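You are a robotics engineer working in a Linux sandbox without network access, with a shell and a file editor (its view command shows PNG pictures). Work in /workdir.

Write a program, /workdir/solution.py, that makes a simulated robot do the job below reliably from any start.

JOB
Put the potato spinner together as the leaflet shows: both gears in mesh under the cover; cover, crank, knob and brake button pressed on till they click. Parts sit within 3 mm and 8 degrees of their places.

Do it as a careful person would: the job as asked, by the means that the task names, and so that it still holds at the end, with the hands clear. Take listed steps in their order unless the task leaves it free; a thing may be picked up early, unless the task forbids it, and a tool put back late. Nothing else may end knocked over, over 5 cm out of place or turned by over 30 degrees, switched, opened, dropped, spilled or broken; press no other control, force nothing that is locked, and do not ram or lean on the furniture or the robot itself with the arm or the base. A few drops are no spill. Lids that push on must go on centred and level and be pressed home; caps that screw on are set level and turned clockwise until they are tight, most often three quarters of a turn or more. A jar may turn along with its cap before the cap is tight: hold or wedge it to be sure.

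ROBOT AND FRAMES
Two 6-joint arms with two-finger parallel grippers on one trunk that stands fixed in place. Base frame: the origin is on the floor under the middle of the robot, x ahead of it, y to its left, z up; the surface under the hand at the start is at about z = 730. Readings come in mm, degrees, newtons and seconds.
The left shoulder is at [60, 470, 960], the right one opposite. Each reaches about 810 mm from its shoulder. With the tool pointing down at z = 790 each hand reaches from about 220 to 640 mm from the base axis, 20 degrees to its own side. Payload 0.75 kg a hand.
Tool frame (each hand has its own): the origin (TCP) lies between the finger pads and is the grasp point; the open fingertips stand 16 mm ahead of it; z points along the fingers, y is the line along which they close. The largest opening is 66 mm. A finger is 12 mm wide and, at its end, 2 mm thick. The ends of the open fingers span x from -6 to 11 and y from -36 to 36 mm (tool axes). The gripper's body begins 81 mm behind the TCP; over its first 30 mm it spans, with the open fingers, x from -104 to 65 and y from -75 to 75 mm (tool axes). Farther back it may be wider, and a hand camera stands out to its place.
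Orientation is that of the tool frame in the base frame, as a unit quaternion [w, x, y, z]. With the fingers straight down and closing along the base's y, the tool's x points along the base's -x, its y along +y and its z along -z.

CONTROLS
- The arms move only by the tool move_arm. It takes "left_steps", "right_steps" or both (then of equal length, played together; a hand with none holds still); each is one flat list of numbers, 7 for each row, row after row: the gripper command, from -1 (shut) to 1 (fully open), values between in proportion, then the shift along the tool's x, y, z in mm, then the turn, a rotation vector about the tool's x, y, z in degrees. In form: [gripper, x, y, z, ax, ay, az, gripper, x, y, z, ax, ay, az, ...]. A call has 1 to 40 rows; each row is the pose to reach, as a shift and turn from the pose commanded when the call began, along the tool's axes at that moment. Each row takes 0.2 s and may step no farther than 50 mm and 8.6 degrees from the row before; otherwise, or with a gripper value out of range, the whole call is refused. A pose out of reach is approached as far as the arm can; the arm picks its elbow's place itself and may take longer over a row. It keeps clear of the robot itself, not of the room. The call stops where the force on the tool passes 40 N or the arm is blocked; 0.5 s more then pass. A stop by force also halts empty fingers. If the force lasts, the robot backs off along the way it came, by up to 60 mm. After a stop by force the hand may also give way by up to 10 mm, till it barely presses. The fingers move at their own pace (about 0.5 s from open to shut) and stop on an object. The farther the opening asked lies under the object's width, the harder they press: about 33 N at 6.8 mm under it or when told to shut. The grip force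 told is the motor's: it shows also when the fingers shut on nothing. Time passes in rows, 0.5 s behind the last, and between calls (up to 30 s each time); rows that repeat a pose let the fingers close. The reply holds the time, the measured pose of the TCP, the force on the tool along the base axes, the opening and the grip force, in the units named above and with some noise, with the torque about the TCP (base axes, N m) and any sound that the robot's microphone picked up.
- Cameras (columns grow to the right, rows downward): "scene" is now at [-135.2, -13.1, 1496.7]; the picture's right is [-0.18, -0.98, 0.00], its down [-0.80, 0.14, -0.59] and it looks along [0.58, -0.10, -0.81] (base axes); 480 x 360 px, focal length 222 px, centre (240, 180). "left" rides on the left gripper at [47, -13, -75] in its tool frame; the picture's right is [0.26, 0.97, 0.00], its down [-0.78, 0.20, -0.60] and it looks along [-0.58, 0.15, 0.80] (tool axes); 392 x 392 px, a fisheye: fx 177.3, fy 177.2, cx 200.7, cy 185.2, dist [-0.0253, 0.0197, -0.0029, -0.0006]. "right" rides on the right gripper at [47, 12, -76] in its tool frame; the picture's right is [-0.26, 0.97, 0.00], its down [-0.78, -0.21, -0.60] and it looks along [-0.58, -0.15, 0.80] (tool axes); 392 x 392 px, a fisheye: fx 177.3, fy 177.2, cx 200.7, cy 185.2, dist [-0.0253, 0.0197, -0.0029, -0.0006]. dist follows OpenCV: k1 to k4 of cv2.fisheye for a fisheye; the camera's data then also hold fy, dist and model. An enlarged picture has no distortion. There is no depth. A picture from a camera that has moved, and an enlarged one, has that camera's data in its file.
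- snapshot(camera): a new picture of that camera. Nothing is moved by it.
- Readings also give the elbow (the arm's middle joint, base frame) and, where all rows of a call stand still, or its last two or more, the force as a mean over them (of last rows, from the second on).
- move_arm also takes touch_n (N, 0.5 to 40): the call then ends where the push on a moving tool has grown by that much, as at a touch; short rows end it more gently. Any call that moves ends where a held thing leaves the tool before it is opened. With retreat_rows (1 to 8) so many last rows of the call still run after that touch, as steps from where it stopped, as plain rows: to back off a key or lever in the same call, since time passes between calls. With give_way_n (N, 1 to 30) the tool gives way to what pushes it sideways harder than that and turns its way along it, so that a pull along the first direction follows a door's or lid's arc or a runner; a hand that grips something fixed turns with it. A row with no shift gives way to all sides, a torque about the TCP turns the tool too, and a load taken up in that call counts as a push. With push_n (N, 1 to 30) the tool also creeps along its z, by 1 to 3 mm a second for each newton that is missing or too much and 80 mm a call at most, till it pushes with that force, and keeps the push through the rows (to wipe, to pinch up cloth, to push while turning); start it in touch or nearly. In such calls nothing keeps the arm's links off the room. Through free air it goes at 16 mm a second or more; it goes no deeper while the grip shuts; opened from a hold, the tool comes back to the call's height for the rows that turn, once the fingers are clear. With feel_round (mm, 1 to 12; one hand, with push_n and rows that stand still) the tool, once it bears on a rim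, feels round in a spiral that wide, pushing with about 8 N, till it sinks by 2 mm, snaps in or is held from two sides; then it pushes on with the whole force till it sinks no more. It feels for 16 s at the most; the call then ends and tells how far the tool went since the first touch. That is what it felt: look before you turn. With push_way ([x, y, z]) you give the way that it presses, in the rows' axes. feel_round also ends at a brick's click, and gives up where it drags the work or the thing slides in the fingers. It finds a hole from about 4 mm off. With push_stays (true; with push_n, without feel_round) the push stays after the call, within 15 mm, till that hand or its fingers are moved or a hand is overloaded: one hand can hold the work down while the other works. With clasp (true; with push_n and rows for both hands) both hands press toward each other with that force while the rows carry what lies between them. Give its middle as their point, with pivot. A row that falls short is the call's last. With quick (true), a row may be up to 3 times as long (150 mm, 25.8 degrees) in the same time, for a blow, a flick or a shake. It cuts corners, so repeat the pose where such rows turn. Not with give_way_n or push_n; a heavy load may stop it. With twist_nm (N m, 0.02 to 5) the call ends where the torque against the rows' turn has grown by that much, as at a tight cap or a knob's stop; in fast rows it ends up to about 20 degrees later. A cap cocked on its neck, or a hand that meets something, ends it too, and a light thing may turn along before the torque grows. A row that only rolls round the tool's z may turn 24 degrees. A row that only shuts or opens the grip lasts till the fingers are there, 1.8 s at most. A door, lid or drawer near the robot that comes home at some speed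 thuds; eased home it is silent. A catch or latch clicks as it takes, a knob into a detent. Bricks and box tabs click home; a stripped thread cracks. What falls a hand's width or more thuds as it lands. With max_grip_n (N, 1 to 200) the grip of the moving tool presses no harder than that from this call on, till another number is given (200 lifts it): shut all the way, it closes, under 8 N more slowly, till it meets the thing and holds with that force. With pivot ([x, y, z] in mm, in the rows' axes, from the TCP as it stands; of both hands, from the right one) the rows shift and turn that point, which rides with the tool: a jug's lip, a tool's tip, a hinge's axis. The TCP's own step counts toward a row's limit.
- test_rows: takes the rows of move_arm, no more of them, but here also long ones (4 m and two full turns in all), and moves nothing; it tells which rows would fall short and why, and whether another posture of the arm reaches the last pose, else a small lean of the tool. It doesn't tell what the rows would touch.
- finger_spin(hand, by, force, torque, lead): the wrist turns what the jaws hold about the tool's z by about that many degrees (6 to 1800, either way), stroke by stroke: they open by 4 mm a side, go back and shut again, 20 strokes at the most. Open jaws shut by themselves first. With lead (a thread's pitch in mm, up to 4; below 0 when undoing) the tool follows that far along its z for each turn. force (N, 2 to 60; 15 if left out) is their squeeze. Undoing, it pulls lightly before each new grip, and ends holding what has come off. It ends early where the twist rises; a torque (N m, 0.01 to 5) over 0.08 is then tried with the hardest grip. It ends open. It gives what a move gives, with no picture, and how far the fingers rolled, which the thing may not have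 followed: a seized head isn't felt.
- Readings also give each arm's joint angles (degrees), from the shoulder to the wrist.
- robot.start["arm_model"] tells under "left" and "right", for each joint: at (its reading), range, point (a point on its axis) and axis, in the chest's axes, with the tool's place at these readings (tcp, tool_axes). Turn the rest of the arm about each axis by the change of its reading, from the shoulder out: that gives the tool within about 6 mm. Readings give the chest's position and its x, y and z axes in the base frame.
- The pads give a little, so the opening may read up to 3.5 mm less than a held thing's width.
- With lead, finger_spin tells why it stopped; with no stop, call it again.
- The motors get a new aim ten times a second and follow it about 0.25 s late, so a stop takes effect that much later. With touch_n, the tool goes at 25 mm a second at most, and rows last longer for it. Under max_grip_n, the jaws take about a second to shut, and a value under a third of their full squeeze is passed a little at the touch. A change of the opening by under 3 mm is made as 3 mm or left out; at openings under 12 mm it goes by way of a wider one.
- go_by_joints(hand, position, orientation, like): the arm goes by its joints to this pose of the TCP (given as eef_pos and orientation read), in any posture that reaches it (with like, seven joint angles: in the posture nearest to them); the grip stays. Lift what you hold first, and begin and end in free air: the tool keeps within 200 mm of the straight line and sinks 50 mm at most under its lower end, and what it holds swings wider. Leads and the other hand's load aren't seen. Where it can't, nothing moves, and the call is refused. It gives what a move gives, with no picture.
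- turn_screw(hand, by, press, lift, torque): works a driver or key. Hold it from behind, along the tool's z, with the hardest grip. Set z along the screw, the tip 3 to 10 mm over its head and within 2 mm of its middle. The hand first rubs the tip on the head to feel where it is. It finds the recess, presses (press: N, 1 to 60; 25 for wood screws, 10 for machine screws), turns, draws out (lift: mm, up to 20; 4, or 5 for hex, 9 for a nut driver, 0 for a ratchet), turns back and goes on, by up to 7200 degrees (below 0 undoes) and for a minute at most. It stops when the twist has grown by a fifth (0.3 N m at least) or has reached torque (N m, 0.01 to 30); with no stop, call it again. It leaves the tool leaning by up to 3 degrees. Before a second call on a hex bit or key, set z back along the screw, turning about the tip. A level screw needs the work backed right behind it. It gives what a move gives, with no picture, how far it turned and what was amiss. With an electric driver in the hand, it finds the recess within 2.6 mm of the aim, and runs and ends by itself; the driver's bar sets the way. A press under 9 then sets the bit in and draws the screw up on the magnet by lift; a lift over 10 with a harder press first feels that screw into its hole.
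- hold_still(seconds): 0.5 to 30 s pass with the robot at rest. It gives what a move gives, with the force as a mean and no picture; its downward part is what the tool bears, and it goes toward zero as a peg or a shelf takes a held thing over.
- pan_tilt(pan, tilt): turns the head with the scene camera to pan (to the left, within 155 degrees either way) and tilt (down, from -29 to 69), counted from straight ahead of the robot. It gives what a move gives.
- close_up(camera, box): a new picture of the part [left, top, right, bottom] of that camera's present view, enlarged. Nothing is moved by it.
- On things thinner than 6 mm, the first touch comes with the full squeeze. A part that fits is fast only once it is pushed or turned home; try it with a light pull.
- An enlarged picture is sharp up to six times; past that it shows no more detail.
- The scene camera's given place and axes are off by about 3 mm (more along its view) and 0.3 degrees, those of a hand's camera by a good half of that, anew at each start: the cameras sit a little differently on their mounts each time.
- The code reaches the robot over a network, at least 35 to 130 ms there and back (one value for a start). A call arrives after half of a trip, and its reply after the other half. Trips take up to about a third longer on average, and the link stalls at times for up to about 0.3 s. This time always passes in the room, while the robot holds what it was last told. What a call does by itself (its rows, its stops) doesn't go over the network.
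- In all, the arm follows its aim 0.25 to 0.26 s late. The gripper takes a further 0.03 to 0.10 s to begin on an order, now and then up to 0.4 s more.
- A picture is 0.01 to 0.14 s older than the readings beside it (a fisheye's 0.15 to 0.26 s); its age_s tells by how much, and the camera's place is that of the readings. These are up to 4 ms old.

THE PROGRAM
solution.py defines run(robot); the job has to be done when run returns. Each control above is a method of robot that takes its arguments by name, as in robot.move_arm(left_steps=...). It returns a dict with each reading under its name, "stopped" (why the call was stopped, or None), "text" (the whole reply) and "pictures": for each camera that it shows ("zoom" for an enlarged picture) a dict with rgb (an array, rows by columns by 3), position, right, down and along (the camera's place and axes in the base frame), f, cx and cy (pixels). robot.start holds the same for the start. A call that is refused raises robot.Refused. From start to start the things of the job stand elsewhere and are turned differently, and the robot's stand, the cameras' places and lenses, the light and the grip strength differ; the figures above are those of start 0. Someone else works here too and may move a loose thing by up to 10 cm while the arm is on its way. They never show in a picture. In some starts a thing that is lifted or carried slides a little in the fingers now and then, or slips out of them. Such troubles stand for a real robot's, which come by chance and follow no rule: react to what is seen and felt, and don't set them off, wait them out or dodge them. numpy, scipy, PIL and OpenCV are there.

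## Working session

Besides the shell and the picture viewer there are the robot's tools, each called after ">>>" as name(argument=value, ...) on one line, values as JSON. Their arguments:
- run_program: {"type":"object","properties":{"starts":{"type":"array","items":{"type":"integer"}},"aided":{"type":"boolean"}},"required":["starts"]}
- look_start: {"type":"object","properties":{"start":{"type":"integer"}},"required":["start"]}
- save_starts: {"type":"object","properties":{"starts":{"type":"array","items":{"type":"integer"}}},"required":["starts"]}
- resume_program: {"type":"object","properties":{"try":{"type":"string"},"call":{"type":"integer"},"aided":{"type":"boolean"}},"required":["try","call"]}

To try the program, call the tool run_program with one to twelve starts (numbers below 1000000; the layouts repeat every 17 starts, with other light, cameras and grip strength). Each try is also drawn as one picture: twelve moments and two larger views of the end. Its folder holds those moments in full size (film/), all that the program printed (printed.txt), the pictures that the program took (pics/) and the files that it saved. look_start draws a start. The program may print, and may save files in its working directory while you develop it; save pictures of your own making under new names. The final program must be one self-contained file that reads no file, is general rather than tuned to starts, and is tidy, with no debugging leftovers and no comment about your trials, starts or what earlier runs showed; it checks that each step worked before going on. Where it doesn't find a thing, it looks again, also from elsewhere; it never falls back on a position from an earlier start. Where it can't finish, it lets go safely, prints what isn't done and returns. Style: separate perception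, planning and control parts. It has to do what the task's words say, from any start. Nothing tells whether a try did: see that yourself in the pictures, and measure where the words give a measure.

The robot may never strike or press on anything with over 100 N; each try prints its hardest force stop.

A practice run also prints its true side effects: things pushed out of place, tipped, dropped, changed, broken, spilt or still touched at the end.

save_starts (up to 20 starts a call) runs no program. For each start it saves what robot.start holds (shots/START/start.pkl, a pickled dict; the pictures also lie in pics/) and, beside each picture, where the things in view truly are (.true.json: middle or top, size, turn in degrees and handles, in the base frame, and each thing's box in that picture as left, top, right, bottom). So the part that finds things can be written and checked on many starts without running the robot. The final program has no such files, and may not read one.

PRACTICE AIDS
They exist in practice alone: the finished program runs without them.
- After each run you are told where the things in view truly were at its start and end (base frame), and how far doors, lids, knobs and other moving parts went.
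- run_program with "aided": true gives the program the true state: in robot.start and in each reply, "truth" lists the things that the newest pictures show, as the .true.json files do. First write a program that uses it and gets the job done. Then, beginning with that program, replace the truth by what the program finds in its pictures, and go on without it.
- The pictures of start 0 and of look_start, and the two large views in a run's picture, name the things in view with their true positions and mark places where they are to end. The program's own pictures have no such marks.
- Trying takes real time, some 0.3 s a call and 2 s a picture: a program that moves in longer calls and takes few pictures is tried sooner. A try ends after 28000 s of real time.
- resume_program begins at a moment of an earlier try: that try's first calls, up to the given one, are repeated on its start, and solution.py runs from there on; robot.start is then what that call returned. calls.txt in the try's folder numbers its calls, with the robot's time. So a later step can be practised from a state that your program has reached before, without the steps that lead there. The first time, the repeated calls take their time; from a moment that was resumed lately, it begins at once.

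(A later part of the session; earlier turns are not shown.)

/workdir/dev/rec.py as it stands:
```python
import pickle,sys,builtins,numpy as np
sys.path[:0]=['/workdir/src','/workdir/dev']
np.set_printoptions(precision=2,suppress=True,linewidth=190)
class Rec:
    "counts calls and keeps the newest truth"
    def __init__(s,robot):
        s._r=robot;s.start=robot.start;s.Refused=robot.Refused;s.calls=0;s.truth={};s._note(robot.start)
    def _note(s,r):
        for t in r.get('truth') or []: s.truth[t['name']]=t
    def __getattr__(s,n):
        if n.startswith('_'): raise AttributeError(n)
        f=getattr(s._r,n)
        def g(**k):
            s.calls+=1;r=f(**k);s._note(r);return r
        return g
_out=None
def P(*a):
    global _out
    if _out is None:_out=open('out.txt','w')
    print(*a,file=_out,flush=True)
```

```bash
cd /workdir; cat dev/lg.sh; cat dev/vs.py; cat dev/hooks.py; cat dev/s_lid.py; grep -n "" runs/045_start154/out.txt | cut -c1-190 | sed -n 1,45p
```

```text
#!/bin/bash
# lg.sh RUN [from to]: the log, in short or between two calls
f=$(ls -d /workdir/runs/$1|tail -1)/out.txt
if [ -z "$2" ]; then grep -E '^(MOVE|SETBACK|SITE|END|POKE|Trace|  File|\w+Error)|INSERTED|REVIEW|STRAIGHTEN|stirred|   !|MISSING' $f | sed -E 's/ \|\| .*//; s/(REVIEW [a-z ]+\[[^]]*\]).*/\1/; s/^(END [0-9]+ t [0-9]+ cpu [0-9]+).*/\1/; s/tilt/t/g; s/ +/ /g' | cut -c1-170
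else awk -v a=$2 -v b=$3 '{n=$1; if($1=="."||$1=="!"||$1=="SETBACK")n=$2; if(n~/^[0-9]+$/)c=n+0; if(c>=a&&c<=b)print}' $f | grep -v "${4:-^      ->\|   OFF}" | sed -E 's/tilt/t/g; s/ +/ /g' | cut -c1-${W:-200}; fi
from dbg import *
import glob
d=sorted(glob.glob('/workdir/runs/%s'%sys.argv[1]))[-1];ids=[]
for a in sys.argv[2:]:
    ids+=list(range(int(a.split('-')[0]),int(a.split('-')[-1])+1))
ims=[np.array(Image.open(f)) for f in ['%s/v%03d.jpg'%(d,i) for i in ids] if glob.glob(f)]
if len(ims)>6: ims=[cv2.resize(i,None,fx=.75,fy=.75,interpolation=cv2.INTER_AREA) for i in ims]
tile(ims,'/workdir/pics/a.png',4 if len(ims)>6 else min(3,len(ims)))
import sys,re,time,pickle,glob,numpy as np,cv2
from rec import P
verbose=False;cost=0;count=0;base=0;pictures=True;R=None;trace=[]
def call(): return R.calls+base if R else 0
def moved(arm):
    r=arm.reply;extra=[l for l in r['text'].split('\n') if not re.match(r'(time_s|left[_ ]|right[_ ]|chest|head pan|truth)',l)]
    trace.append((call(),arm.side,r['time_s'],arm.tool[:3,3],arm.joints,arm.force,arm.gap,arm.lag.copy()))
    if verbose: P('   ',call(),arm.side[0],arm.tool[:3,3].round(1),'F',arm.force.round(0),'gap',arm.gap,'lag',arm.lag.round(1),*extra)
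    elif extra: P('   !',call(),arm.side[0],arm.tool[:3,3].round(0),'F',arm.force.round(0),*extra)
def note(*a): P(*a)
def descending(arm,miss): P('      .',call(),miss.round(1),'F',arm.force.round(0),'b %.0f'%arm.bearing)
def show(label,view,*items,hidden=()):
    global count
    if not pictures: return ''
    from dbg import draw,Image
    count+=1
    Image.fromarray(draw(view,list(items),1.3,label='%d %s'%(count,label),rot=view.eye[2]<1400,hidden=hidden)).save('v%03d.jpg'%count,quality=88)
    return 'v%d'%count
def located(hand,thing,frame,view,fit,others):
    from world import fmt,difference
    P(call(),hand.arm.side[0],'sight',thing.name,show(thing.name+' %.2f'%fit.score,view,(thing.shape,fit.frame),hidden=others),'score %.2f n %d share %.2f'%(fit.score,fit.count,fit.share),fmt(fit.frame),'d',difference(fit.frame,frame).round(1))
def learnt(hand,found):
    from world import fmt
    P('      ->',fmt(found),'err',hand.camera.errors.round(1))
def held(hand,view,fit):
    from world import fmt,difference
    P(call(),hand.arm.side[0],'held',hand.load.name,show('held %.2f'%fit.score,view,(hand.load.shape,fit.frame)),'score %.2f n %d'%(fit.score,fit.count),fmt(fit.frame),'d',difference(fit.frame,hand.carried).round(1),'gap',hand.arm.gap)
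def recognised(camera,part,view,fit,others):
    from world import fmt
    P(call(),camera.name,'recognise',part.name,show(part.name+' %.2f'%fit.score,view,(part.shape,fit.frame),hidden=others),'score %.2f n %d share %.2f'%(fit.score,fit.count,fit.share),fmt(fit.frame))
def overview(job,view): P(call(),'LOOK',show('overview',view),'t %.0f cpu %.0f'%(trace[-1][2] if trace else 0,time.process_time()))
def truths(parts):
    from world import NAMES
    return ' | '.join('%s %s y%d t%d z%d'%(p.name,[round(x) for x in t['centre'][:2]],t['yaw'],t['tilt'],t['foot_top_z'][0]) for n,p in NAMES.items() if p in parts for t in [R.truth.get(n)] if t)
_last={}
def surveyed(job):
    from world import NAMES,tpose,PARTS,length,fmt,wrap,twist
    b=job.bench
    for n,p in NAMES.items():
        t=R.truth.get(n)
        if p in b.built[1:]:continue
        if p not in b.places:P('   MISSING',p.name,truths([p]))
        elif t:
            T=tpose(t);d=(b.places[p]-T)[:2,3]
            if length(d)>14 or t['tilt']>5 and p.name!='knob':P('   OFF',p.name,fmt(b.places[p]),'truth',truths([p]))
def planned(part,m):
    from world import fmt
    P('MOVE',part.name,*([m.side,'final' if m.final else 'stop','w%d'%m.grip.width,'%.1f'%cost,fmt(m.source@m.hold),'>',fmt(m.goal@m.hold)] if m else ['NONE']))
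def reviewed(job,step,miss): P('   REVIEW',step.part.name,miss.round(1),truths(job.bench.built))
def setback(job,s):
    from world import PARTS
    P('SETBACK',call(),s,'||',truths(PARTS))
def checkpoint(job,step):
    import d_parts
    class K(pickle.Pickler):
        def persistent_id(s,o):
            if o is R: return 'robot'
            if isinstance(o,d_parts.Part): return o.name
    K(open('ck%d.pkl'%call(),'wb')).dump(job);P('== checkpoint',call(),step and step.part.name,[p.name for p in job.clicked])
def restore(folder,n):
    import d_parts
    global base
    base=n
    class U(pickle.Unpickler):
        def persistent_load(s,k): return R if k=='robot' else {p.name:p for p in d_parts.PARTS}[k]
    return U(open('/workdir/runs/%s/ck%d.pkl'%(folder,n),'rb')).load()
def close(): pickle.dump(trace,open('trace.pkl','wb'));P('END',call(),'t %.0f cpu %.0f'%(trace[-1][2],time.process_time()),'MB',__import__('resource').getrusage(0).ru_maxrss//1024,truths(list(__import__('world').PARTS)))
import random
rng=random.Random(int(dev.R.start['left_eef_pos'][0]*100+dev.R.start['right_eef_pos'][1]*7))
todo={p.name for p in PARTS[3:] if rng.random()<{CRANK:0.6,COVER:0.5,BUTTON:0.5,KNOB:0.4,LARGE_GEAR:0.4,SMALL_GEAR:0.4}[p]}
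dev.note('   ! TODO',todo)
ins=Job.insert
def insert(self,hand,step,like):
    part=step.part
    if part.name in todo:
        todo.discard(part.name);arm=hand.arm;seat=self.bench.seat(step,like)
        d=seat[:2,3]-hand.source[:2,3];o=-unit(d)*rng.uniform(0,45)+[rng.uniform(-8,8),rng.uniform(-8,8)];h=step.entry+rng.uniform(25,55)
        hand.travel(shift(*o)@hand.goal(seat,h))
        arm.grip(arm.gap+10);arm.grip(0);dev.note('   ! DROPPED',part.name,o.round(),round(h))
        hand.check_load()
    ins(self,hand,step,like)
Job.insert=insert
ATTEMPTS=5
_run(dev.R)
1:   ! TODO {'crank', 'cover', 'brake button', 'small gear', 'knob'}
2:3 LOOK v1 t 7 cpu 0
3:4 scene recognise lid v2 score 0.77 n 659 share 1.00 [ 418.7 -143.9  742. ] tilt [-0.4 -0. ] yaw 107.0
4:      key [0.62 0.71 0.61]
5:5 scene recognise basket v3 score 0.75 n 1300 share 1.00 [469.3 385.3 734.2] tilt [-0.7 -0.4] yaw 78.9
6:6 scene recognise bowl v4 score 0.66 n 866 share 1.00 [472.5 123.6 734.4] tilt [-0.2 -0.2] yaw 7.5
7:7 scene recognise bowl v5 score 0.38 n 758 share 1.00 [605.3 133.9 729.1] tilt [0.1 0. ] yaw 0.0
8:8 scene recognise bowl v6 score 0.34 n 669 share 1.00 [ 535.1 -467.5  729.2] tilt [-0.1 -0.3] yaw 7.5
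9:9 scene recognise bowl v7 score 0.36 n 681 share 1.00 [681.1 286.4 728.7] tilt [0.3 0.1] yaw 0.0
10:10 scene recognise cover v8 score 0.76 n 168 share 0.72 [249.1 414.6 730.3] tilt [-0.3  0. ] yaw -96.9
11:      key [0.81 0.74 0.64 0.55 0.55 0.68]
12:11 scene recognise large gear v9 score 0.80 n 416 share 1.00 [271.3 258.7 731.7] tilt [-0.1  0. ] yaw 60.5
13:      key [0.86 0.57 0.6 ]
14:12 scene recognise small gear v10 score 0.51 n 59 share 0.26 [223.4  46.9 730.6] tilt [ 0.2 -0.1] yaw 82.7
15:12 scene recognise small gear v11 score 0.49 n 41 share 0.25 [220.7  46.6 745.8] tilt [-0.   0.1] yaw -97.2
16:12 scene recognise small gear v12 score 0.36 n 52 share 0.29 [217.7  49.9 746.3] tilt [-3.2 57.2] yaw 2.7
17:12 scene recognise small gear v13 score 0.38 n 49 share 0.27 [214.6  36.3 746.5] tilt [ 0.6 57.3] yaw -0.3
18:12 scene recognise small gear v14 score 0.39 n 50 share 0.27 [214.8  36.3 746.7] tilt [ 0.6 57.3] yaw -0.5
19:      key [0.66 0.57 0.7 ]
20:13 scene recognise small gear v15 score 0.60 n 184 share 1.00 [ 462.8 -303.2  729.7] tilt [ 0.  -0.1] yaw 43.2
21:13 scene recognise small gear v16 score 0.56 n 148 share 1.00 [ 469.2 -310.5  745.8] tilt [0.2 0. ] yaw -176.8
22:13 scene recognise small gear v17 score 0.65 n 161 share 1.00 [ 456.4 -294.7  746.6] tilt [-29.3 -49.2] yaw 149.7
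23:13 scene recognise small gear v18 score 0.61 n 163 share 1.00 [ 474.7 -295.6  746.7] tilt [-31.8 -47.7] yaw 146.4
24:13 scene recognise small gear v19 score 0.64 n 150 share 1.00 [ 470.8 -294.8  746. ] tilt [-14.9 -55.3] yaw 164.8
25:      key [0.46 0.68 0.51]
26:14 scene recognise small gear v20 score 0.56 n 199 share 1.00 [ 350.8 -302.9  729.9] tilt [-0.1  0. ] yaw 103.9
27:14 scene recognise small gear v21 score 0.56 n 157 share 1.00 [ 357.1 -311.4  746.3] tilt [-0.  0.] yaw -113.4
28:14 scene recognise small gear v22 score 0.65 n 174 share 1.00 [ 359.1 -295.5  746.6] tilt [-34.3 -45.9] yaw 144.9
29:14 scene recognise small gear v23 score 0.64 n 176 share 1.00 [ 359.3 -295.6  746.9] tilt [-34.4 -45.8] yaw 143.5
30:14 scene recognise small gear v24 score 0.64 n 161 share 1.00 [ 353.6 -303.5  746.9] tilt [34.  46.1] yaw -36.6
31:      key [0.38 0.2  0.41]
32:15 scene recognise small gear v25 score 0.53 n 183 share 1.00 [ 469.1 -313.9  729.7] tilt [0.1 0.1] yaw 22.0
33:15 scene recognise small gear v26 score 0.56 n 143 share 1.00 [ 468.4 -310.5  746. ] tilt [-0.  -0.2] yaw -116.1
34:15 scene recognise small gear v27 score 0.64 n 149 share 1.00 [ 472.1 -292.5  746.4] tilt [-25.9 -51.1] yaw 153.4
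35:15 scene recognise small gear v28 score 0.67 n 164 share 1.00 [ 474.5 -294.7  747. ] tilt [-28.6 -49.6] yaw 150.2
36:15 scene recognise small gear v29 score 0.66 n 147 share 1.00 [ 460.6 -304.7  746.6] tilt [27.9 50. ] yaw -29.2
37:16 scene recognise knob v30 score 0.80 n 78 share 1.00 [287.9  64.4 740.5] tilt [-8.4 56.4] yaw -81.9
38:16 scene recognise knob v31 score 0.45 n 100 share 1.00 [277.1  87.7 729. ] tilt [0.4 0.4] yaw 7.5
39:16 scene recognise knob v32 score 0.46 n 100 share 1.00 [281.   86.6 764.4] tilt [-0.1 -0.3] yaw 180.0
40:17 scene recognise brake button v33 score 0.80 n 78 share 0.84 [237.8 -80.8 729.5] tilt [-0.2  0.1] yaw 0.0
41:17 scene recognise brake button v34 score 0.50 n 78 share 0.87 [227.  -77.4 741. ] tilt [ 54.8 -16.6] yaw -6.2
42:17 scene recognise brake button v35 score 0.62 n 84 share 0.92 [242.  -81.9 754.2] tilt [0.  0.1] yaw -180.0
43:18 scene recognise crank v36 score 0.77 n 178 share 1.00 [ 255.3 -191.   731.5] tilt [0.  0.1] yaw 89.7
44:18 scene recognise crank v37 score 0.46 n 127 share 0.93 [ 247.  -190.5  744.1] tilt [53.  21.7] yaw 112.3
45:18 scene recognise crank v38 score 0.49 n 153 share 1.00 [ 258.4 -190.5  744.4] tilt [-57.3   1. ] yaw 89.0
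```

```bash
cd /workdir; cat src/j_hand.py; cat src/i_plan.py
```

```text
from g_survey import *
from h_arm import *
from i_plan import *
# ============================================================================
# Perception: what is known of the things on the table
# ============================================================================


class Bench:
    """`places` are as last seen. `anchors` are where things rest on the level, for the cameras to learn from."""

    def __init__(self):
        self.places, self.anchors, self.built, self.table = {}, {}, [BOWL], None

    @property
    def top(self):
        """The part by which the spinner, as far as it is built, is best seen."""
        return self.built[:3][-1]

    def note(self, part, frame, spread=40.0):
        """The part has come to rest at a new place, which is known within `spread` mm."""
        self.refine(part, frame)
        if not self.perched(part):
            self.anchors[part] = frame, spread

    def refine(self, part, frame):
        if part in self.built and part in self.places:
            change = frame @ inverse(self.places[part])
            self.places.update({other: change @ self.places[other] for other in self.built})
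        self.places[part] = frame

    def forget(self, part):
        self.anchors.pop(part, None)
        return self.places.pop(part, None)

    def perched(self, part):
        return part not in self.built and self.places[part][2, 3] > TABLE + 50

    def things(self, *without):
        return [(part, frame) for part, frame in self.places.items() if part not in without]

    def relief(self, *without):
        return Relief(self.things(*without), self.table)

    def others(self, *without):
        return [(part.shape, frame) for part, frame in self.things(*without) if part is not BOWL]

    def group(self, part):
        return self.built if part in self.built else [part]

    def whole(self, part):
        """The part with what shows of all that is built together with it, as one thing."""
        if part not in self.built[1:]:
            return part
        lofts = {other: other.shape.lofts for other in self.built}
        if LID in lofts:
            lofts.update({BOWL: (), BASKET: SPINDLE.lofts})
        if COVER in lofts:
            lofts.update({BASKET: (), SMALL_GEAR: (), LARGE_GEAR: GEAR_POST})
        return self.joined(part, lofts)

    def joined(self, part, lofts):
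        """One thing, with the frame of a part, from the lofts of several."""
        into = inverse(self.places[part])
        shape = Shape(*[apply(into @ self.places[other], rings) for other in lofts for rings in lofts[other]])
        return Part(part.name, shape, part.period, [], rests=[seats(np.eye(4))[part]])

    def seat(self, step, like=None):
        """Where a part belongs now; of its twin poses, the one most like another."""
        seat = levelled(self.places[step.base] @ step.seat)
        if step.part is LARGE_GEAR:
            seat = seat @ turn(z=-wrap(twist(seat, self.places[SMALL_GEAR]), SMALL_GEAR.pitch) / 2)
        return seat if like is None else step.part.twin(seat, like)


# ============================================================================
# Control: a hand, which is an arm with its camera and what it holds
# ============================================================================

LOCKED = 0.45  # the least score of a fit that counts as having found its thing


class Hand:
    def __init__(self, robot, side, bench, sounds):
        self.arm, self.bench = Arm(robot, side, sounds), bench
        self.camera = HandCamera(robot, self.arm)
        self.load, self.grasp, self.source = None, None, None

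    @property
    def carried(self):
        return self.arm.tool @ self.grasp

    def goal(self, frame, height=0.0):
        """The tool's pose that has the load so far above a pose."""
        return raised(frame, height) @ inverse(self.grasp)

    def travel(self, tool):
        riders = np.r_[GRIPPER, finger_shape(WIDEST).skin(10.0)]
        if self.load:
            riders = np.r_[riders, apply(self.grasp, self.load.skin)]
        else:
            self.arm.opening = WIDEST
        if not self.arm.follow(route(self.arm.linkage, self.bench.relief(), self.arm.tool, tool, riders)):
            self.check_load()
            raise Setback("the arm met something on its way")
        if length(self.arm.miss(tool)[:3]) > 30:
            raise Setback("the arm fell short")

    def park(self):
        shoulder = self.arm.linkage.shoulder
        home = shift(*shoulder) @ shift(260, 20 * np.sign(shoulder[1]), 70) @ DOWN
        if length(self.arm.miss(home)[:3]) > 30:
            self.travel(home)

    def locate(self, thing, frame, others, radius, twists, lean=0.0):
        """The fit of a thing that stands within `radius` mm and `twists` degrees of a pose, and may `lean` a little."""
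        doubt, round_ = self.camera.doubt, thing.looks_round(frame)
        angles = [0] if round_ else sorted(np.arange(-twists, twists + 1, 6), key=abs)
        guesses = [nudged(frame, np.r_[np.zeros(5), angle]) for angle in angles]
        points = np.concatenate([apply(guess, thing.shape.points) for guess in guesses])
        view = self.camera.close_up(points, radius + 3 * doubt + 2)
        others = others + ([(self.load.shape, self.carried)] if self.load else [])
        prior = leeway(radius + 2, 2 * doubt, doubt + lean, 0.1 if round_ else min(twists / 2 + 3, 10))
        fit = search(view, thing.shape, guesses, radius + 3 * doubt, prior, others)
        found = polished(fit, thing.shape, frame, prior, others).frame
        fit = Fit(view, thing.shape, keyed(view, thing, found, others) if twists else found, prior, others, reach=4)
        if thing.colour:
            fit.score *= min(1.0, 0.6 + colour_share(fit, thing, apply(fit.frame, thing.skin), others))
        dev.located(self, thing, frame, view, fit, others)  # dev
        return fit

    def sight(self, part, radius=4.0, twists=0.0):
        """Finds a part, with all that is built together with it, near its known place. Returns how far off it was."""
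        bench, frame = self.bench, self.bench.places[part]
        thing = bench.whole(part)
        fit = self.locate(thing, frame, bench.others(*bench.group(part)), radius, twists)
        if fit.score < LOCKED:
            if part not in bench.built:
                bench.forget(part)
            raise Setback("the %s is not where it was" % part.name)
        found = fit.frame
        if part in bench.anchors:
            anchor, doubt = bench.anchors[part][0], self.camera.doubt
            turned = abs(twist(anchor, found)) > 10 + doubt or angle_between(found[2, :3], anchor[2, :3]) > 20
            if turned or length((found - anchor)[:2, 3]) > 8 + 4 * doubt:
                bench.anchors[part] = thing.resting(found), 40.0
            found = self.camera.learn(fit, *bench.anchors[part]) @ found
            dev.learnt(self, found)  # dev
        bench.refine(part, found)
        return difference(found, frame)

    def sight_turn(self, part):
        """Looks at a part that turns freely on its seat for which way it points. Tells whether it was made out."""
        bench, frame = self.bench, self.bench.places[part]
        lofts = {part: {BASKET: BASKET.key.lofts, LARGE_GEAR: GEAR_POST}.get(part, part.shape.lofts)}
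        if part is CRANK and KNOB in bench.built:
            lofts[KNOB] = KNOB.shape.lofts
        for twists in (12, 180) if part is CRANK else (12,) if part is COVER else (45,):
            fit = self.locate(bench.joined(part, lofts), frame, bench.others(*lofts), 3, twists, 2.5 * (KNOB in lofts))
            if fit.score > LOCKED + 0.1 and length((fit.frame - frame)[:2, 3]) < 5:
                change = frame @ turn(z=wrap(twist(frame, fit.frame), part.period)) @ inverse(frame)
                bench.places.update({each: change @ bench.places[each] for each in lofts})
                return True
        return False

    def sight_base(self, part):
        """Finds the spinner, with all that bears on where a part belongs."""
        built = self.bench.built
        self.sight(self.bench.top, 8, 6)
        if part is SMALL_GEAR:
            self.sight_turn(BASKET)
        if part in (CRANK, KNOB, BUTTON):
            self.sight_turn(COVER)
        if part in (CRANK, KNOB) and not self.sight_turn(CRANK if CRANK in built else LARGE_GEAR):
            raise Setback("the seat of the %s cannot be made out" % part.name)

    def sight_load(self, radius=2.0):
        """Finds how the part sits in the fingers, unless they hide it. Returns how far it has slid in them."""
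        self.check_load()
        part, frame, others = self.load, self.carried, self.bench.others()
        view = self.camera.close_up(apply(frame, part.shape.points), radius + 6)
        if view.hidden(apply(frame, part.skin)).mean() > 0.85:
            return 0.0
        prior = leeway(radius + 1, radius + 1, radius, radius + 1 if part.period else 0.2, frame[:3, 2])
        fit = best_of(search(view, shape, [frame], radius, prior, others, level=False) for shape in part.held)
        if fit.score < 0.7:
            wide = search_in_grip(view, part.held[-1], self.arm.tool, frame, prior / 4, others)
            fit = wide if wide.score > fit.score + 0.04 else fit
        dev.held(self, view, fit)  # dev
        if fit.score < LOCKED:
            raise Setback("the %s has slipped in the fingers" % part.name)
        self.grasp = self.arm.tip = inverse(self.arm.tool) @ fit.frame
        pinched = apply(self.arm.tool, FINGERTIP)
        return length(apply(fit.frame @ inverse(frame), pinched) - pinched)

    def check_load(self):
        if self.load and self.arm.gap < 1.2:
            name = self.load.name
            self.load, self.arm.tip = None, shift(*FINGERTIP)
            raise Setback("the %s has fallen out of the fingers" % name)

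    def pick(self, part, move):
        """Takes a part. Tells whether it stood as the move expects; if not, it is left there."""
        arm, bench = self.arm, self.bench
        twin = inverse(bench.places[part]) @ move.source
        self.travel(raised(move.source @ move.hold, HOVER))
        change = self.sight(part, 12, 12)
        if length(change[:2]) > 12 or length(change[3:]) > 10:
            return False
        arm.opening = move.grip.opening
        arm.lower(raised(bench.places[part] @ twin @ move.hold, 22), tolerance=1.0)
        self.sight(part)
        tool = bench.places[part] @ twin @ move.hold
        arm.lower(tool)
        dev.note('   down', difference(tool, arm.tool).round(1), arm.force.round(0))  # dev
        miss = arm.miss(tool)
        if max(length(miss[:2]), -miss[2]) > 4.5:
            bench.table.snags.append(tool)
            raise Setback("the fingers do not get round the %s" % part.name)
        arm.ease()
        arm.grip(0)
        dev.note('   gap', arm.gap)  # dev
        if arm.gap < 1.2 or abs(arm.gap + 1 - move.grip.width) > 4.5:
            arm.grip(move.grip.opening)
            raise Setback("the fingers have no proper hold on the %s" % part.name)
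        self.load, self.source = part, bench.forget(part) @ twin
        self.grasp = inverse(arm.tool) @ self.source
        arm.rise(20)
        if self.sight_load() > 10:
            raise Setback("the %s has slid too far in the fingers" % part.name)
        return True

    def let_go(self):
        """Opens the fingers and lifts them clear. Returns where the load was left."""
        frame = self.carried
        self.arm.ease()
        self.arm.grip(self.arm.gap + 15)
        self.load, self.arm.tip = None, shift(*FINGERTIP)
        self.arm.rise(35)
        return frame

    def set_down(self, frame, looking=True):
        """Sets the load down on the table."""
        part = self.load
        self.travel(self.goal(frame, 30))
        if looking:
            self.sight_load()
        self.arm.lower(self.goal(frame, 8), tolerance=2.0)
        self.arm.touch_down(self.goal(frame), 2.0)
        self.check_load()
        self.bench.note(part, settled(self.let_go(), frame))
from f_space import *
import hooks as dev  # dev
# ============================================================================
# Planning: which hand takes which part, how, and where it goes
# ============================================================================

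HOVER = 60.0  # the height from which a hand comes straight down
REGRIP = 2.5  # the trouble of setting a part down and taking it anew


class Move:
    """An arm takes a part at `source` by `hold` and sets it down at `goal`, a stop on the way unless `final`."""

    def __init__(self, side, source, grip, hold, goal, final):
        self.side, self.source, self.grip, self.hold, self.goal, self.final = side, source, grip, hold, goal, final


def hold_costs(linkages, relief, part, frames):
    """For each pose of the part, arm and way to hold it: the least trouble, and the twin pose that has it."""
    twins = np.asarray(frames)[:, None, None] @ part.twins[:, None]
    costs = np.stack([np.concatenate([trouble(linkage, relief, twins @ grip.holds, grip.opening, HOVER) + grip.cost
                                      for grip in part.grips], axis=-1) for linkage in linkages.values()], axis=1)
    return costs.min(axis=2), costs.argmin(axis=2)


def next_move(linkages, part, frame, goal, relief, whim=0.0, later=None):
    """The first move on the easiest way to a goal, with up to two regrips. `whim` widens the choice and adds chance.
    With `later`, the relief that is to come, the part is only set aside for now, where it will be easy to take."""
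    taking, twins = hold_costs(linkages, relief, part, [frame])
    taking += whim * np.random.default_rng().random(taking.shape)
    ending, end_twins = hold_costs(linkages, later or relief, part, [goal])
    ending[..., [grip.makeshift for grip, _ in part.ways]] = np.inf
    ahead = np.minimum(ending[0], 30) if later else ending[0]
    if later:
        ending[:] = np.inf
    direct = np.min(taking + ending) <= REGRIP + whim
    stops = [] if direct else free_stops(linkages, later or relief, part, frame, 9 + int(8 * whim))
    if stops:
        stopping, stop_twins = hold_costs(linkages, later or relief, part, stops)
        for _ in range(2):
            by_stop = stopping + REGRIP + np.min(stopping + ahead, axis=(1, 2), keepdims=True)
            ahead = np.minimum(ahead, by_stop.min(axis=0))
        ending, end_twins = np.r_[ending, by_stop], np.r_[end_twins, stop_twins]
    total = taking + ending
    end, arm, way = np.unravel_index(total.argmin(), total.shape)
    dev.cost = total.min()  # dev
    if np.isinf(total.min()):
        return None
    return Move(list(linkages)[arm], frame @ part.twins[twins[0, arm, way]], *part.ways[way],
                [goal, *stops][end] @ part.twins[end_twins[end, arm, way]], bool(later) or end == 0)


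def poke(linkage, relief, point):
    """The easiest pose in which the shut fingers press on a point, the corner that touches it, and the trouble."""
    turns = [(azimuth, tilt) for azimuth in range(0, 360, 15) for tilt in TILTS]
    corners = [shift(*FINGERTIP) @ shift(5 * np.sign(tilt)) for _, tilt in turns]
    tools = np.array([shift(*point) @ turn(z=azimuth) @ turn(y=-tilt) @ DOWN @ inverse(corner)
                      for (azimuth, tilt), corner in zip(turns, corners)])
    cost = trouble(linkage, relief, raised(tools, 2), 0, HOVER) + (linkage.joints(tools)[:, 5] / 120) ** 2
    return tools[cost.argmin()], corners[cost.argmin()], cost.min()


def free_stops(linkages, relief, part, frame, count):
    """Poses, no less upright than `frame`, in which the part can be set down at some points of free table."""
    points = np.mgrid[250:640:15, -450:450:15].reshape(2, -1).T.astype(float)
    room, inset = relief.room(points), relief.inset(points)
    reach = np.array([np.linalg.norm(points - linkage.shoulder[:2], axis=1) for linkage in linkages.values()])
    merit = np.minimum(np.minimum(room, inset - 15) - part.radius, 50) - np.maximum(reach.max(axis=0) - 600, 0) / 8
    merit[(room < part.radius + 12) | (inset < min(part.radius + 25, 80))] = -np.inf
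    stops, stands = [], [stand for rest in part.rests if rest[2, 2] > frame[2, 2] - 0.5 for stand in part.stands(rest)]
    while count and np.isfinite(merit.max()):
        point, count = points[merit.argmax()], count - 1
        merit[np.linalg.norm(points - point, axis=1) < 70] = -np.inf
        stops += [shift(*point, TABLE) @ stand for stand in stands]
    return stops


def vantage(linkage, relief, point, distance, roll=0.0, tilt=0.0):
    """A pose from which the hand's camera sees a point, as near to that roll and tilt as is easy."""
    turns = [(azimuth, lean) for azimuth in range(0, 360, 15) for lean in range(0, 51, 10)]
    tools = np.array([shift(*point) @ turn(z=azimuth) @ turn(y=-lean) @ DOWN @ shift(-10, 0, -distance)
                      for azimuth, lean in turns])
    cost = trouble(linkage, relief, tools, WIDEST, 0)
    cost += ((linkage.joints(tools)[:, 5] - roll) / 30) ** 2 + ((np.array(turns)[:, 1] - tilt) / 15) ** 2
    cost[relief.clearance(relief.doubtful, tools, FINGERTIP[None]) < 15] = np.inf
    return tools[cost.argmin()] if np.isfinite(cost.min()) else None


def seats(bowl):
    """Where every part belongs when the bowl is at this pose."""
    frames = {BOWL: bowl}
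    for step in LEAFLET:
        frames[step.part] = frames[step.base] @ step.seat
    return frames


def easiest_heading(linkages, places, site):
    """The direction in which the finished spinner should point, for all steps to be easy."""
    headings = np.arange(0, 360, 10.0)
    layouts = [seats(shift(*site) @ turn(z=angle)) for angle in headings]
    total = np.zeros(len(headings))
    for part in PARTS[1:]:
        if part in places:
            taking = hold_costs(linkages, None, part, [places[part]])[0]
            ending = hold_costs(linkages, None, part, [layout[part] for layout in layouts])[0]
            regrip = taking.min() + REGRIP * (5 if part is LID else 1.4)
            total += np.minimum(np.min(np.minimum(taking, regrip) + ending, axis=(1, 2)), 50)
    return headings[np.argmin(total + 0.5 * (np.roll(total, 1) + np.roll(total, -1)))]


def gap_to(part, frame, points):
    """The free width between a part and a spinner that stands at these points."""
    skin = apply(frame, part.skin[::3])[:, :2]
    return np.linalg.norm(np.asarray(points)[..., None, :2] - skin, axis=-1).min(axis=-1) - LID.radius


def best_site(linkages, relief, places, fixed):
    """Where to build: within easy reach of both arms, and with few parts to be moved and none of the fixed ones."""
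    points = np.r_[places[BOWL][None, :2, 3], np.mgrid[320:600:10, -160:160:10].reshape(2, -1).T]
    inset = relief.inset(points)
    cost = np.where(inset > 75, 1 + np.maximum(110 - inset, 0) / 15, np.inf)
    cost[0] = 0
    for linkage in linkages.values():
        cost += (np.maximum(np.linalg.norm(points - linkage.shoulder[:2], axis=1) - 575, 0) / 42) ** 2
    for part in PARTS[1:]:
        if part in places:
            gap = gap_to(part, places[part], points)
            if part in fixed:
                cost[1:] += np.where(gap[1:] < 18, np.inf, np.clip((35 - gap[1:]) / 20, 0, 1))
            else:
                cost += 1.8 * np.clip((55 - gap) / 30, 0, 1)
    return np.r_[points[cost.argmin()], TABLE]


def in_the_way(linkages, table, part, frame, spinner):
    """Whether a part must go before the spinner, a list of parts with their poses, is built."""
    gap = gap_to(part, frame, spinner[0][1][:3, 3])
    if not 22 < gap < 110:
        return gap <= 22
    free, beside = (hold_costs(linkages, Relief(things, table), part, [frame])[0].min() for things in ([], spinner))
    return beside > free + (0.9 if part in (CRANK, KNOB) else REGRIP)
```

```bash
cd /workdir; W=170 dev/lg.sh 045_start154 320 362 'key\|^      ->' | head -70
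```

```text
320 r sight lid v102 score 0.70 n 661 share 1.00 [343.9 62.8 829.8] t [-0.1 0.2] yaw 29.3 d [-0.6 -1.2 -1.3 -0.2 -0.1 -1. ]
 REVIEW lid [ 0. 0. 0.8 -0.2 -0.1 -0. ] bowl [341, 64] y121 t0 z730 | basket [341, 65] y-150 t0 z741 | lid [341, 65] y29 t0 z816
== checkpoint 320 lid []
323 LOOK v103 t 418 cpu 38
 OFF small gear [ 359. -295.4 746.6] t [-34.4 -45.8] yaw 143.1 truth small gear [221, 50] y173 t0 z730
 OFF knob [333.1 359.5 740.9] t [-28.7 -49.3] yaw 59.8 truth knob [322, 344] y123 t84 z725
MOVE small gear right stop w33 15.7 [ 357.5 -297.4 757.6] t [-0. 0.] yaw -126.9 > [ 366.1 -161.1 757.6] t [-0. -0.] yaw -45.0
325 r sight small gear v104 score 0.19 n 754 share 1.00 [ 340.6 -290.8 747.4] t [-37.9 -43. ] yaw 138.4 d [-18.4 4.5 0.8 -0.2 0. -4.6]
SETBACK 325 the small gear is not where it was || bowl [341, 64] y121 t0 z730 | basket [341, 65] y-150 t0 z741 | lid [341, 65] y29 t0 z816 | small gear [221, 50] y173 t0 
332 LOOK v105 t 432 cpu 41
333 scene recognise small gear v106 score 0.55 n 184 share 1.00 [ 463.7 -303.5 729.9] t [0. 0.1] yaw 45.3
333 scene recognise small gear v107 score 0.57 n 144 share 1.00 [ 468.6 -310.5 746. ] t [ 0.2 -0.1] yaw -146.8
333 scene recognise small gear v108 score 0.64 n 163 share 1.00 [ 461.2 -306.3 746.2] t [20.1 53.7] yaw -18.8
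333 scene recognise small gear v109 score 0.63 n 160 share 1.00 [ 456.7 -295. 746.9] t [-28.5 -49.7] yaw 150.6
333 scene recognise small gear v110 score 0.63 n 160 share 1.00 [ 456.9 -295.2 746.9] t [-28.7 -49.6] yaw 150.1
334 scene recognise small gear v111 score 0.55 n 196 share 1.00 [ 353. -309.3 729.9] t [0.1 0.1] yaw 38.2
334 scene recognise small gear v112 score 0.56 n 154 share 1.00 [ 355.4 -310.1 746.3] t [-0.1 -0. ] yaw -140.2
334 scene recognise small gear v113 score 0.65 n 174 share 1.00 [ 359.1 -295.6 746.7] t [-34.1 -46. ] yaw 144.8
334 scene recognise small gear v114 score 0.64 n 176 share 1.00 [ 359.1 -295.5 746.8] t [-34.1 -46.1] yaw 144.0
334 scene recognise small gear v115 score 0.63 n 175 share 1.00 [ 359. -295.4 746.8] t [-33.8 -46.2] yaw 143.9
335 scene recognise small gear v116 score 0.54 n 185 share 1.00 [ 464.2 -306.3 729.8] t [-0. 0.] yaw -30.9
335 scene recognise small gear v117 score 0.57 n 145 share 1.00 [ 468.6 -310.5 746.1] t [ 0.1 -0.2] yaw -115.6
335 scene recognise small gear v118 score 0.64 n 165 share 1.00 [ 474.2 -294.3 746.6] t [-28.5 -49.7] yaw 150.7
335 scene recognise small gear v119 score 0.65 n 150 share 1.00 [ 463.3 -293.4 746.5] t [ -6.4 -56.9] yaw 173.5
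335 scene recognise small gear v120 score 0.63 n 149 share 1.00 [ 470.2 -294.4 746.3] t [-15. -55.3] yaw 164.7
336 scene recognise small gear v121 score 0.53 n 198 share 1.00 [ 345.3 -304. 729.9] t [ 0. -0.1] yaw 32.1
336 scene recognise small gear v122 score 0.54 n 153 share 1.00 [ 347.3 -310.1 745.9] t [-0. 0.1] yaw -127.9
336 scene recognise small gear v123 score 0.59 n 184 share 1.00 [ 334.1 -301.7 746.2] t [-5. 57.1] yaw 5.4
336 scene recognise small gear v124 score 0.62 n 178 share 1.00 [ 328. -306.7 746.2] t [28. 50.] yaw -28.8
336 scene recognise small gear v125 score 0.60 n 195 share 1.00 [ 334.1 -298.8 746.9] t [-15.4 55.2] yaw 15.6
 MISSING small gear small gear [221, 50] y173 t0 z730
 OFF knob [333.1 359.5 740.9] t [-28.7 -49.3] yaw 59.8 truth knob [322, 344] y123 t84 z725
339 l sight lid v126 score 0.66 n 703 share 0.92 [340.4 65.5 827.4] t [-0.1 -0.1] yaw 29.0 d [-3.5 2.6 -1.6 0.1 -0.1 -0.4]
340 l sight small gear v127 score 0.12 n 914 share 0.98 [342.2 66.3 830.8] t [ 0.1 -0.1] yaw 31.1 d [ 1.8 0.8 0.4 -0. 0.2 2.2]
 REVIEW small gear [ 1.8 0.8 0.4 -0. 0.2 2.2] bowl [341, 64] y121 t0 z730 | basket [341, 65] y-150 t0 z741 | lid [341, 65] y29 t0 z816 | small gear [221, 50] y173 t0 z730
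342 left recognise small gear v128 score 0.16 n 483 share 1.00 [343.5 66.3 840.9] t [ 6.1 15.6] yaw 56.8
342 left recognise small gear v129 score 0.11 n 354 share 0.96 [331.1 74.1 845.3] t [ 9.2 -8.7] yaw -162.4
342 left recognise small gear v130 score 0.19 n 419 share 0.96 [350.8 65.6 841.8] t [-26.6 50.2] yaw 41.3
342 left recognise small gear v131 score 0.18 n 345 share 1.00 [346. 74.6 841.5] t [ 29.4 -48.8] yaw -159.0
342 left recognise small gear v132 score 0.19 n 342 share 1.00 [351. 66.6 841.9] t [-32.4 46.9] yaw 38.0
343 left recognise small gear v133 score 0.16 n 543 share 1.00 [251.9 54.2 844.4] t [-17.9 -10.3] yaw 44.6
343 left recognise small gear v134 score 0.18 n 431 share 1.00 [237.3 46.8 844.3] t [11.7 7.8] yaw -142.3
343 left recognise small gear v135 score 0.12 n 90 share 0.23 [253.8 70.7 865.7] t [-4.5 56.9] yaw 16.7
343 left recognise small gear v136 score 0.12 n 88 share 0.18 [252.6 71. 864.2] t [-1.6 57.1] yaw 4.5
343 left recognise small gear v137 score 0.11 n 87 share 0.22 [253.1 70.3 864.6] t [-5.9 56.8] yaw 6.6
346 left recognise small gear v138 score 0.41 n 213 share 1.00 [ 443.5 -303.7 731.4] t [ 0.2 -0.1] yaw 73.4
346 left recognise small gear v139 score 0.42 n 185 share 1.00 [ 443.3 -297.8 746.3] t [-0.1 -0.3] yaw -128.2
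346 left recognise small gear v140 score 0.39 n 205 share 1.00 [ 441.1 -291.2 746.6] t [-55.2 -15.2] yaw 106.1
346 left recognise small gear v141 score 0.42 n 208 share 1.00 [ 429.9 -293. 745.9] t [53.9 19.5] yaw -69.8
346 left recognise small gear v142 score 0.37 n 180 share 1.00 [ 436. -293.1 747.1] t [ 46.5 -33.4] yaw -125.7
349 left recognise small gear v143 score 0.78 n 511 share 1.00 [221.2 51.2 731.7] t [-0.2 -0.1] yaw 82.4
349 left recognise small gear v144 score 0.80 n 355 share 1.00 [221.3 51.3 741.8] t [0.1 0. ] yaw -97.7
349 left recognise small gear v145 score 0.33 n 266 share 0.66 [232.5 54.9 746.4] t [56.7 -8.3] yaw -99.5
349 left recognise small gear v146 score 0.32 n 265 share 0.65 [232.5 55. 746.6] t [56.7 -8.2] yaw -98.5
349 left recognise small gear v147 score 0.33 n 273 share 0.67 [232.5 55.1 747. ] t [56.7 -8.2] yaw -98.3
MOVE small gear NONE
SETBACK 349 there is no way to get hold of the small gear || bowl [341, 64] y121 t0 z730 | basket [341, 65] y-150 t0 z741 | lid [341, 65] y29 t0 z816 | small gear [221, 5
357 LOOK v148 t 488 cpu 71
 OFF knob [333.1 359.5 740.9] t [-28.7 -49.3] yaw 59.8 truth knob [322, 344] y123 t84 z725
361 left recognise small gear v149 score 0.81 n 469 share 1.00 [220.7 50.8 731.8] t [-0.1 -0.1] yaw 82.4
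361 left recognise small gear v150 score 0.81 n 298 share 1.00 [220.7 50.8 741.8] t [0.1 0.1] yaw -127.6
361 left recognise small gear v151 score 0.35 n 450 share 1.00 [216.2 52.7 746.5] t [56.8 7.7] yaw 96.9
361 left recognise small gear v152 score 0.35 n 403 share 1.00 [215.4 51.4 744.6] t [ 52.8 -22.3] yaw -113.3
361 left recognise small gear v153 score 0.35 n 443 share 1.00 [216.2 52.6 744. ] t [56.7 8. ] yaw -82.0
MOVE small gear NONE
SETBACK 361 there is no way to get hold of the small gear || bowl [341, 64] y121 t0 z730 | basket [341, 65] y-150 t0 z741 | lid [341, 65] y29 t0 z816 | small gear [221, 5
```

```bash
cd /workdir/dev; python vs.py 045_start154 1 10 15 17 22 28
```

```text
(no output)
```

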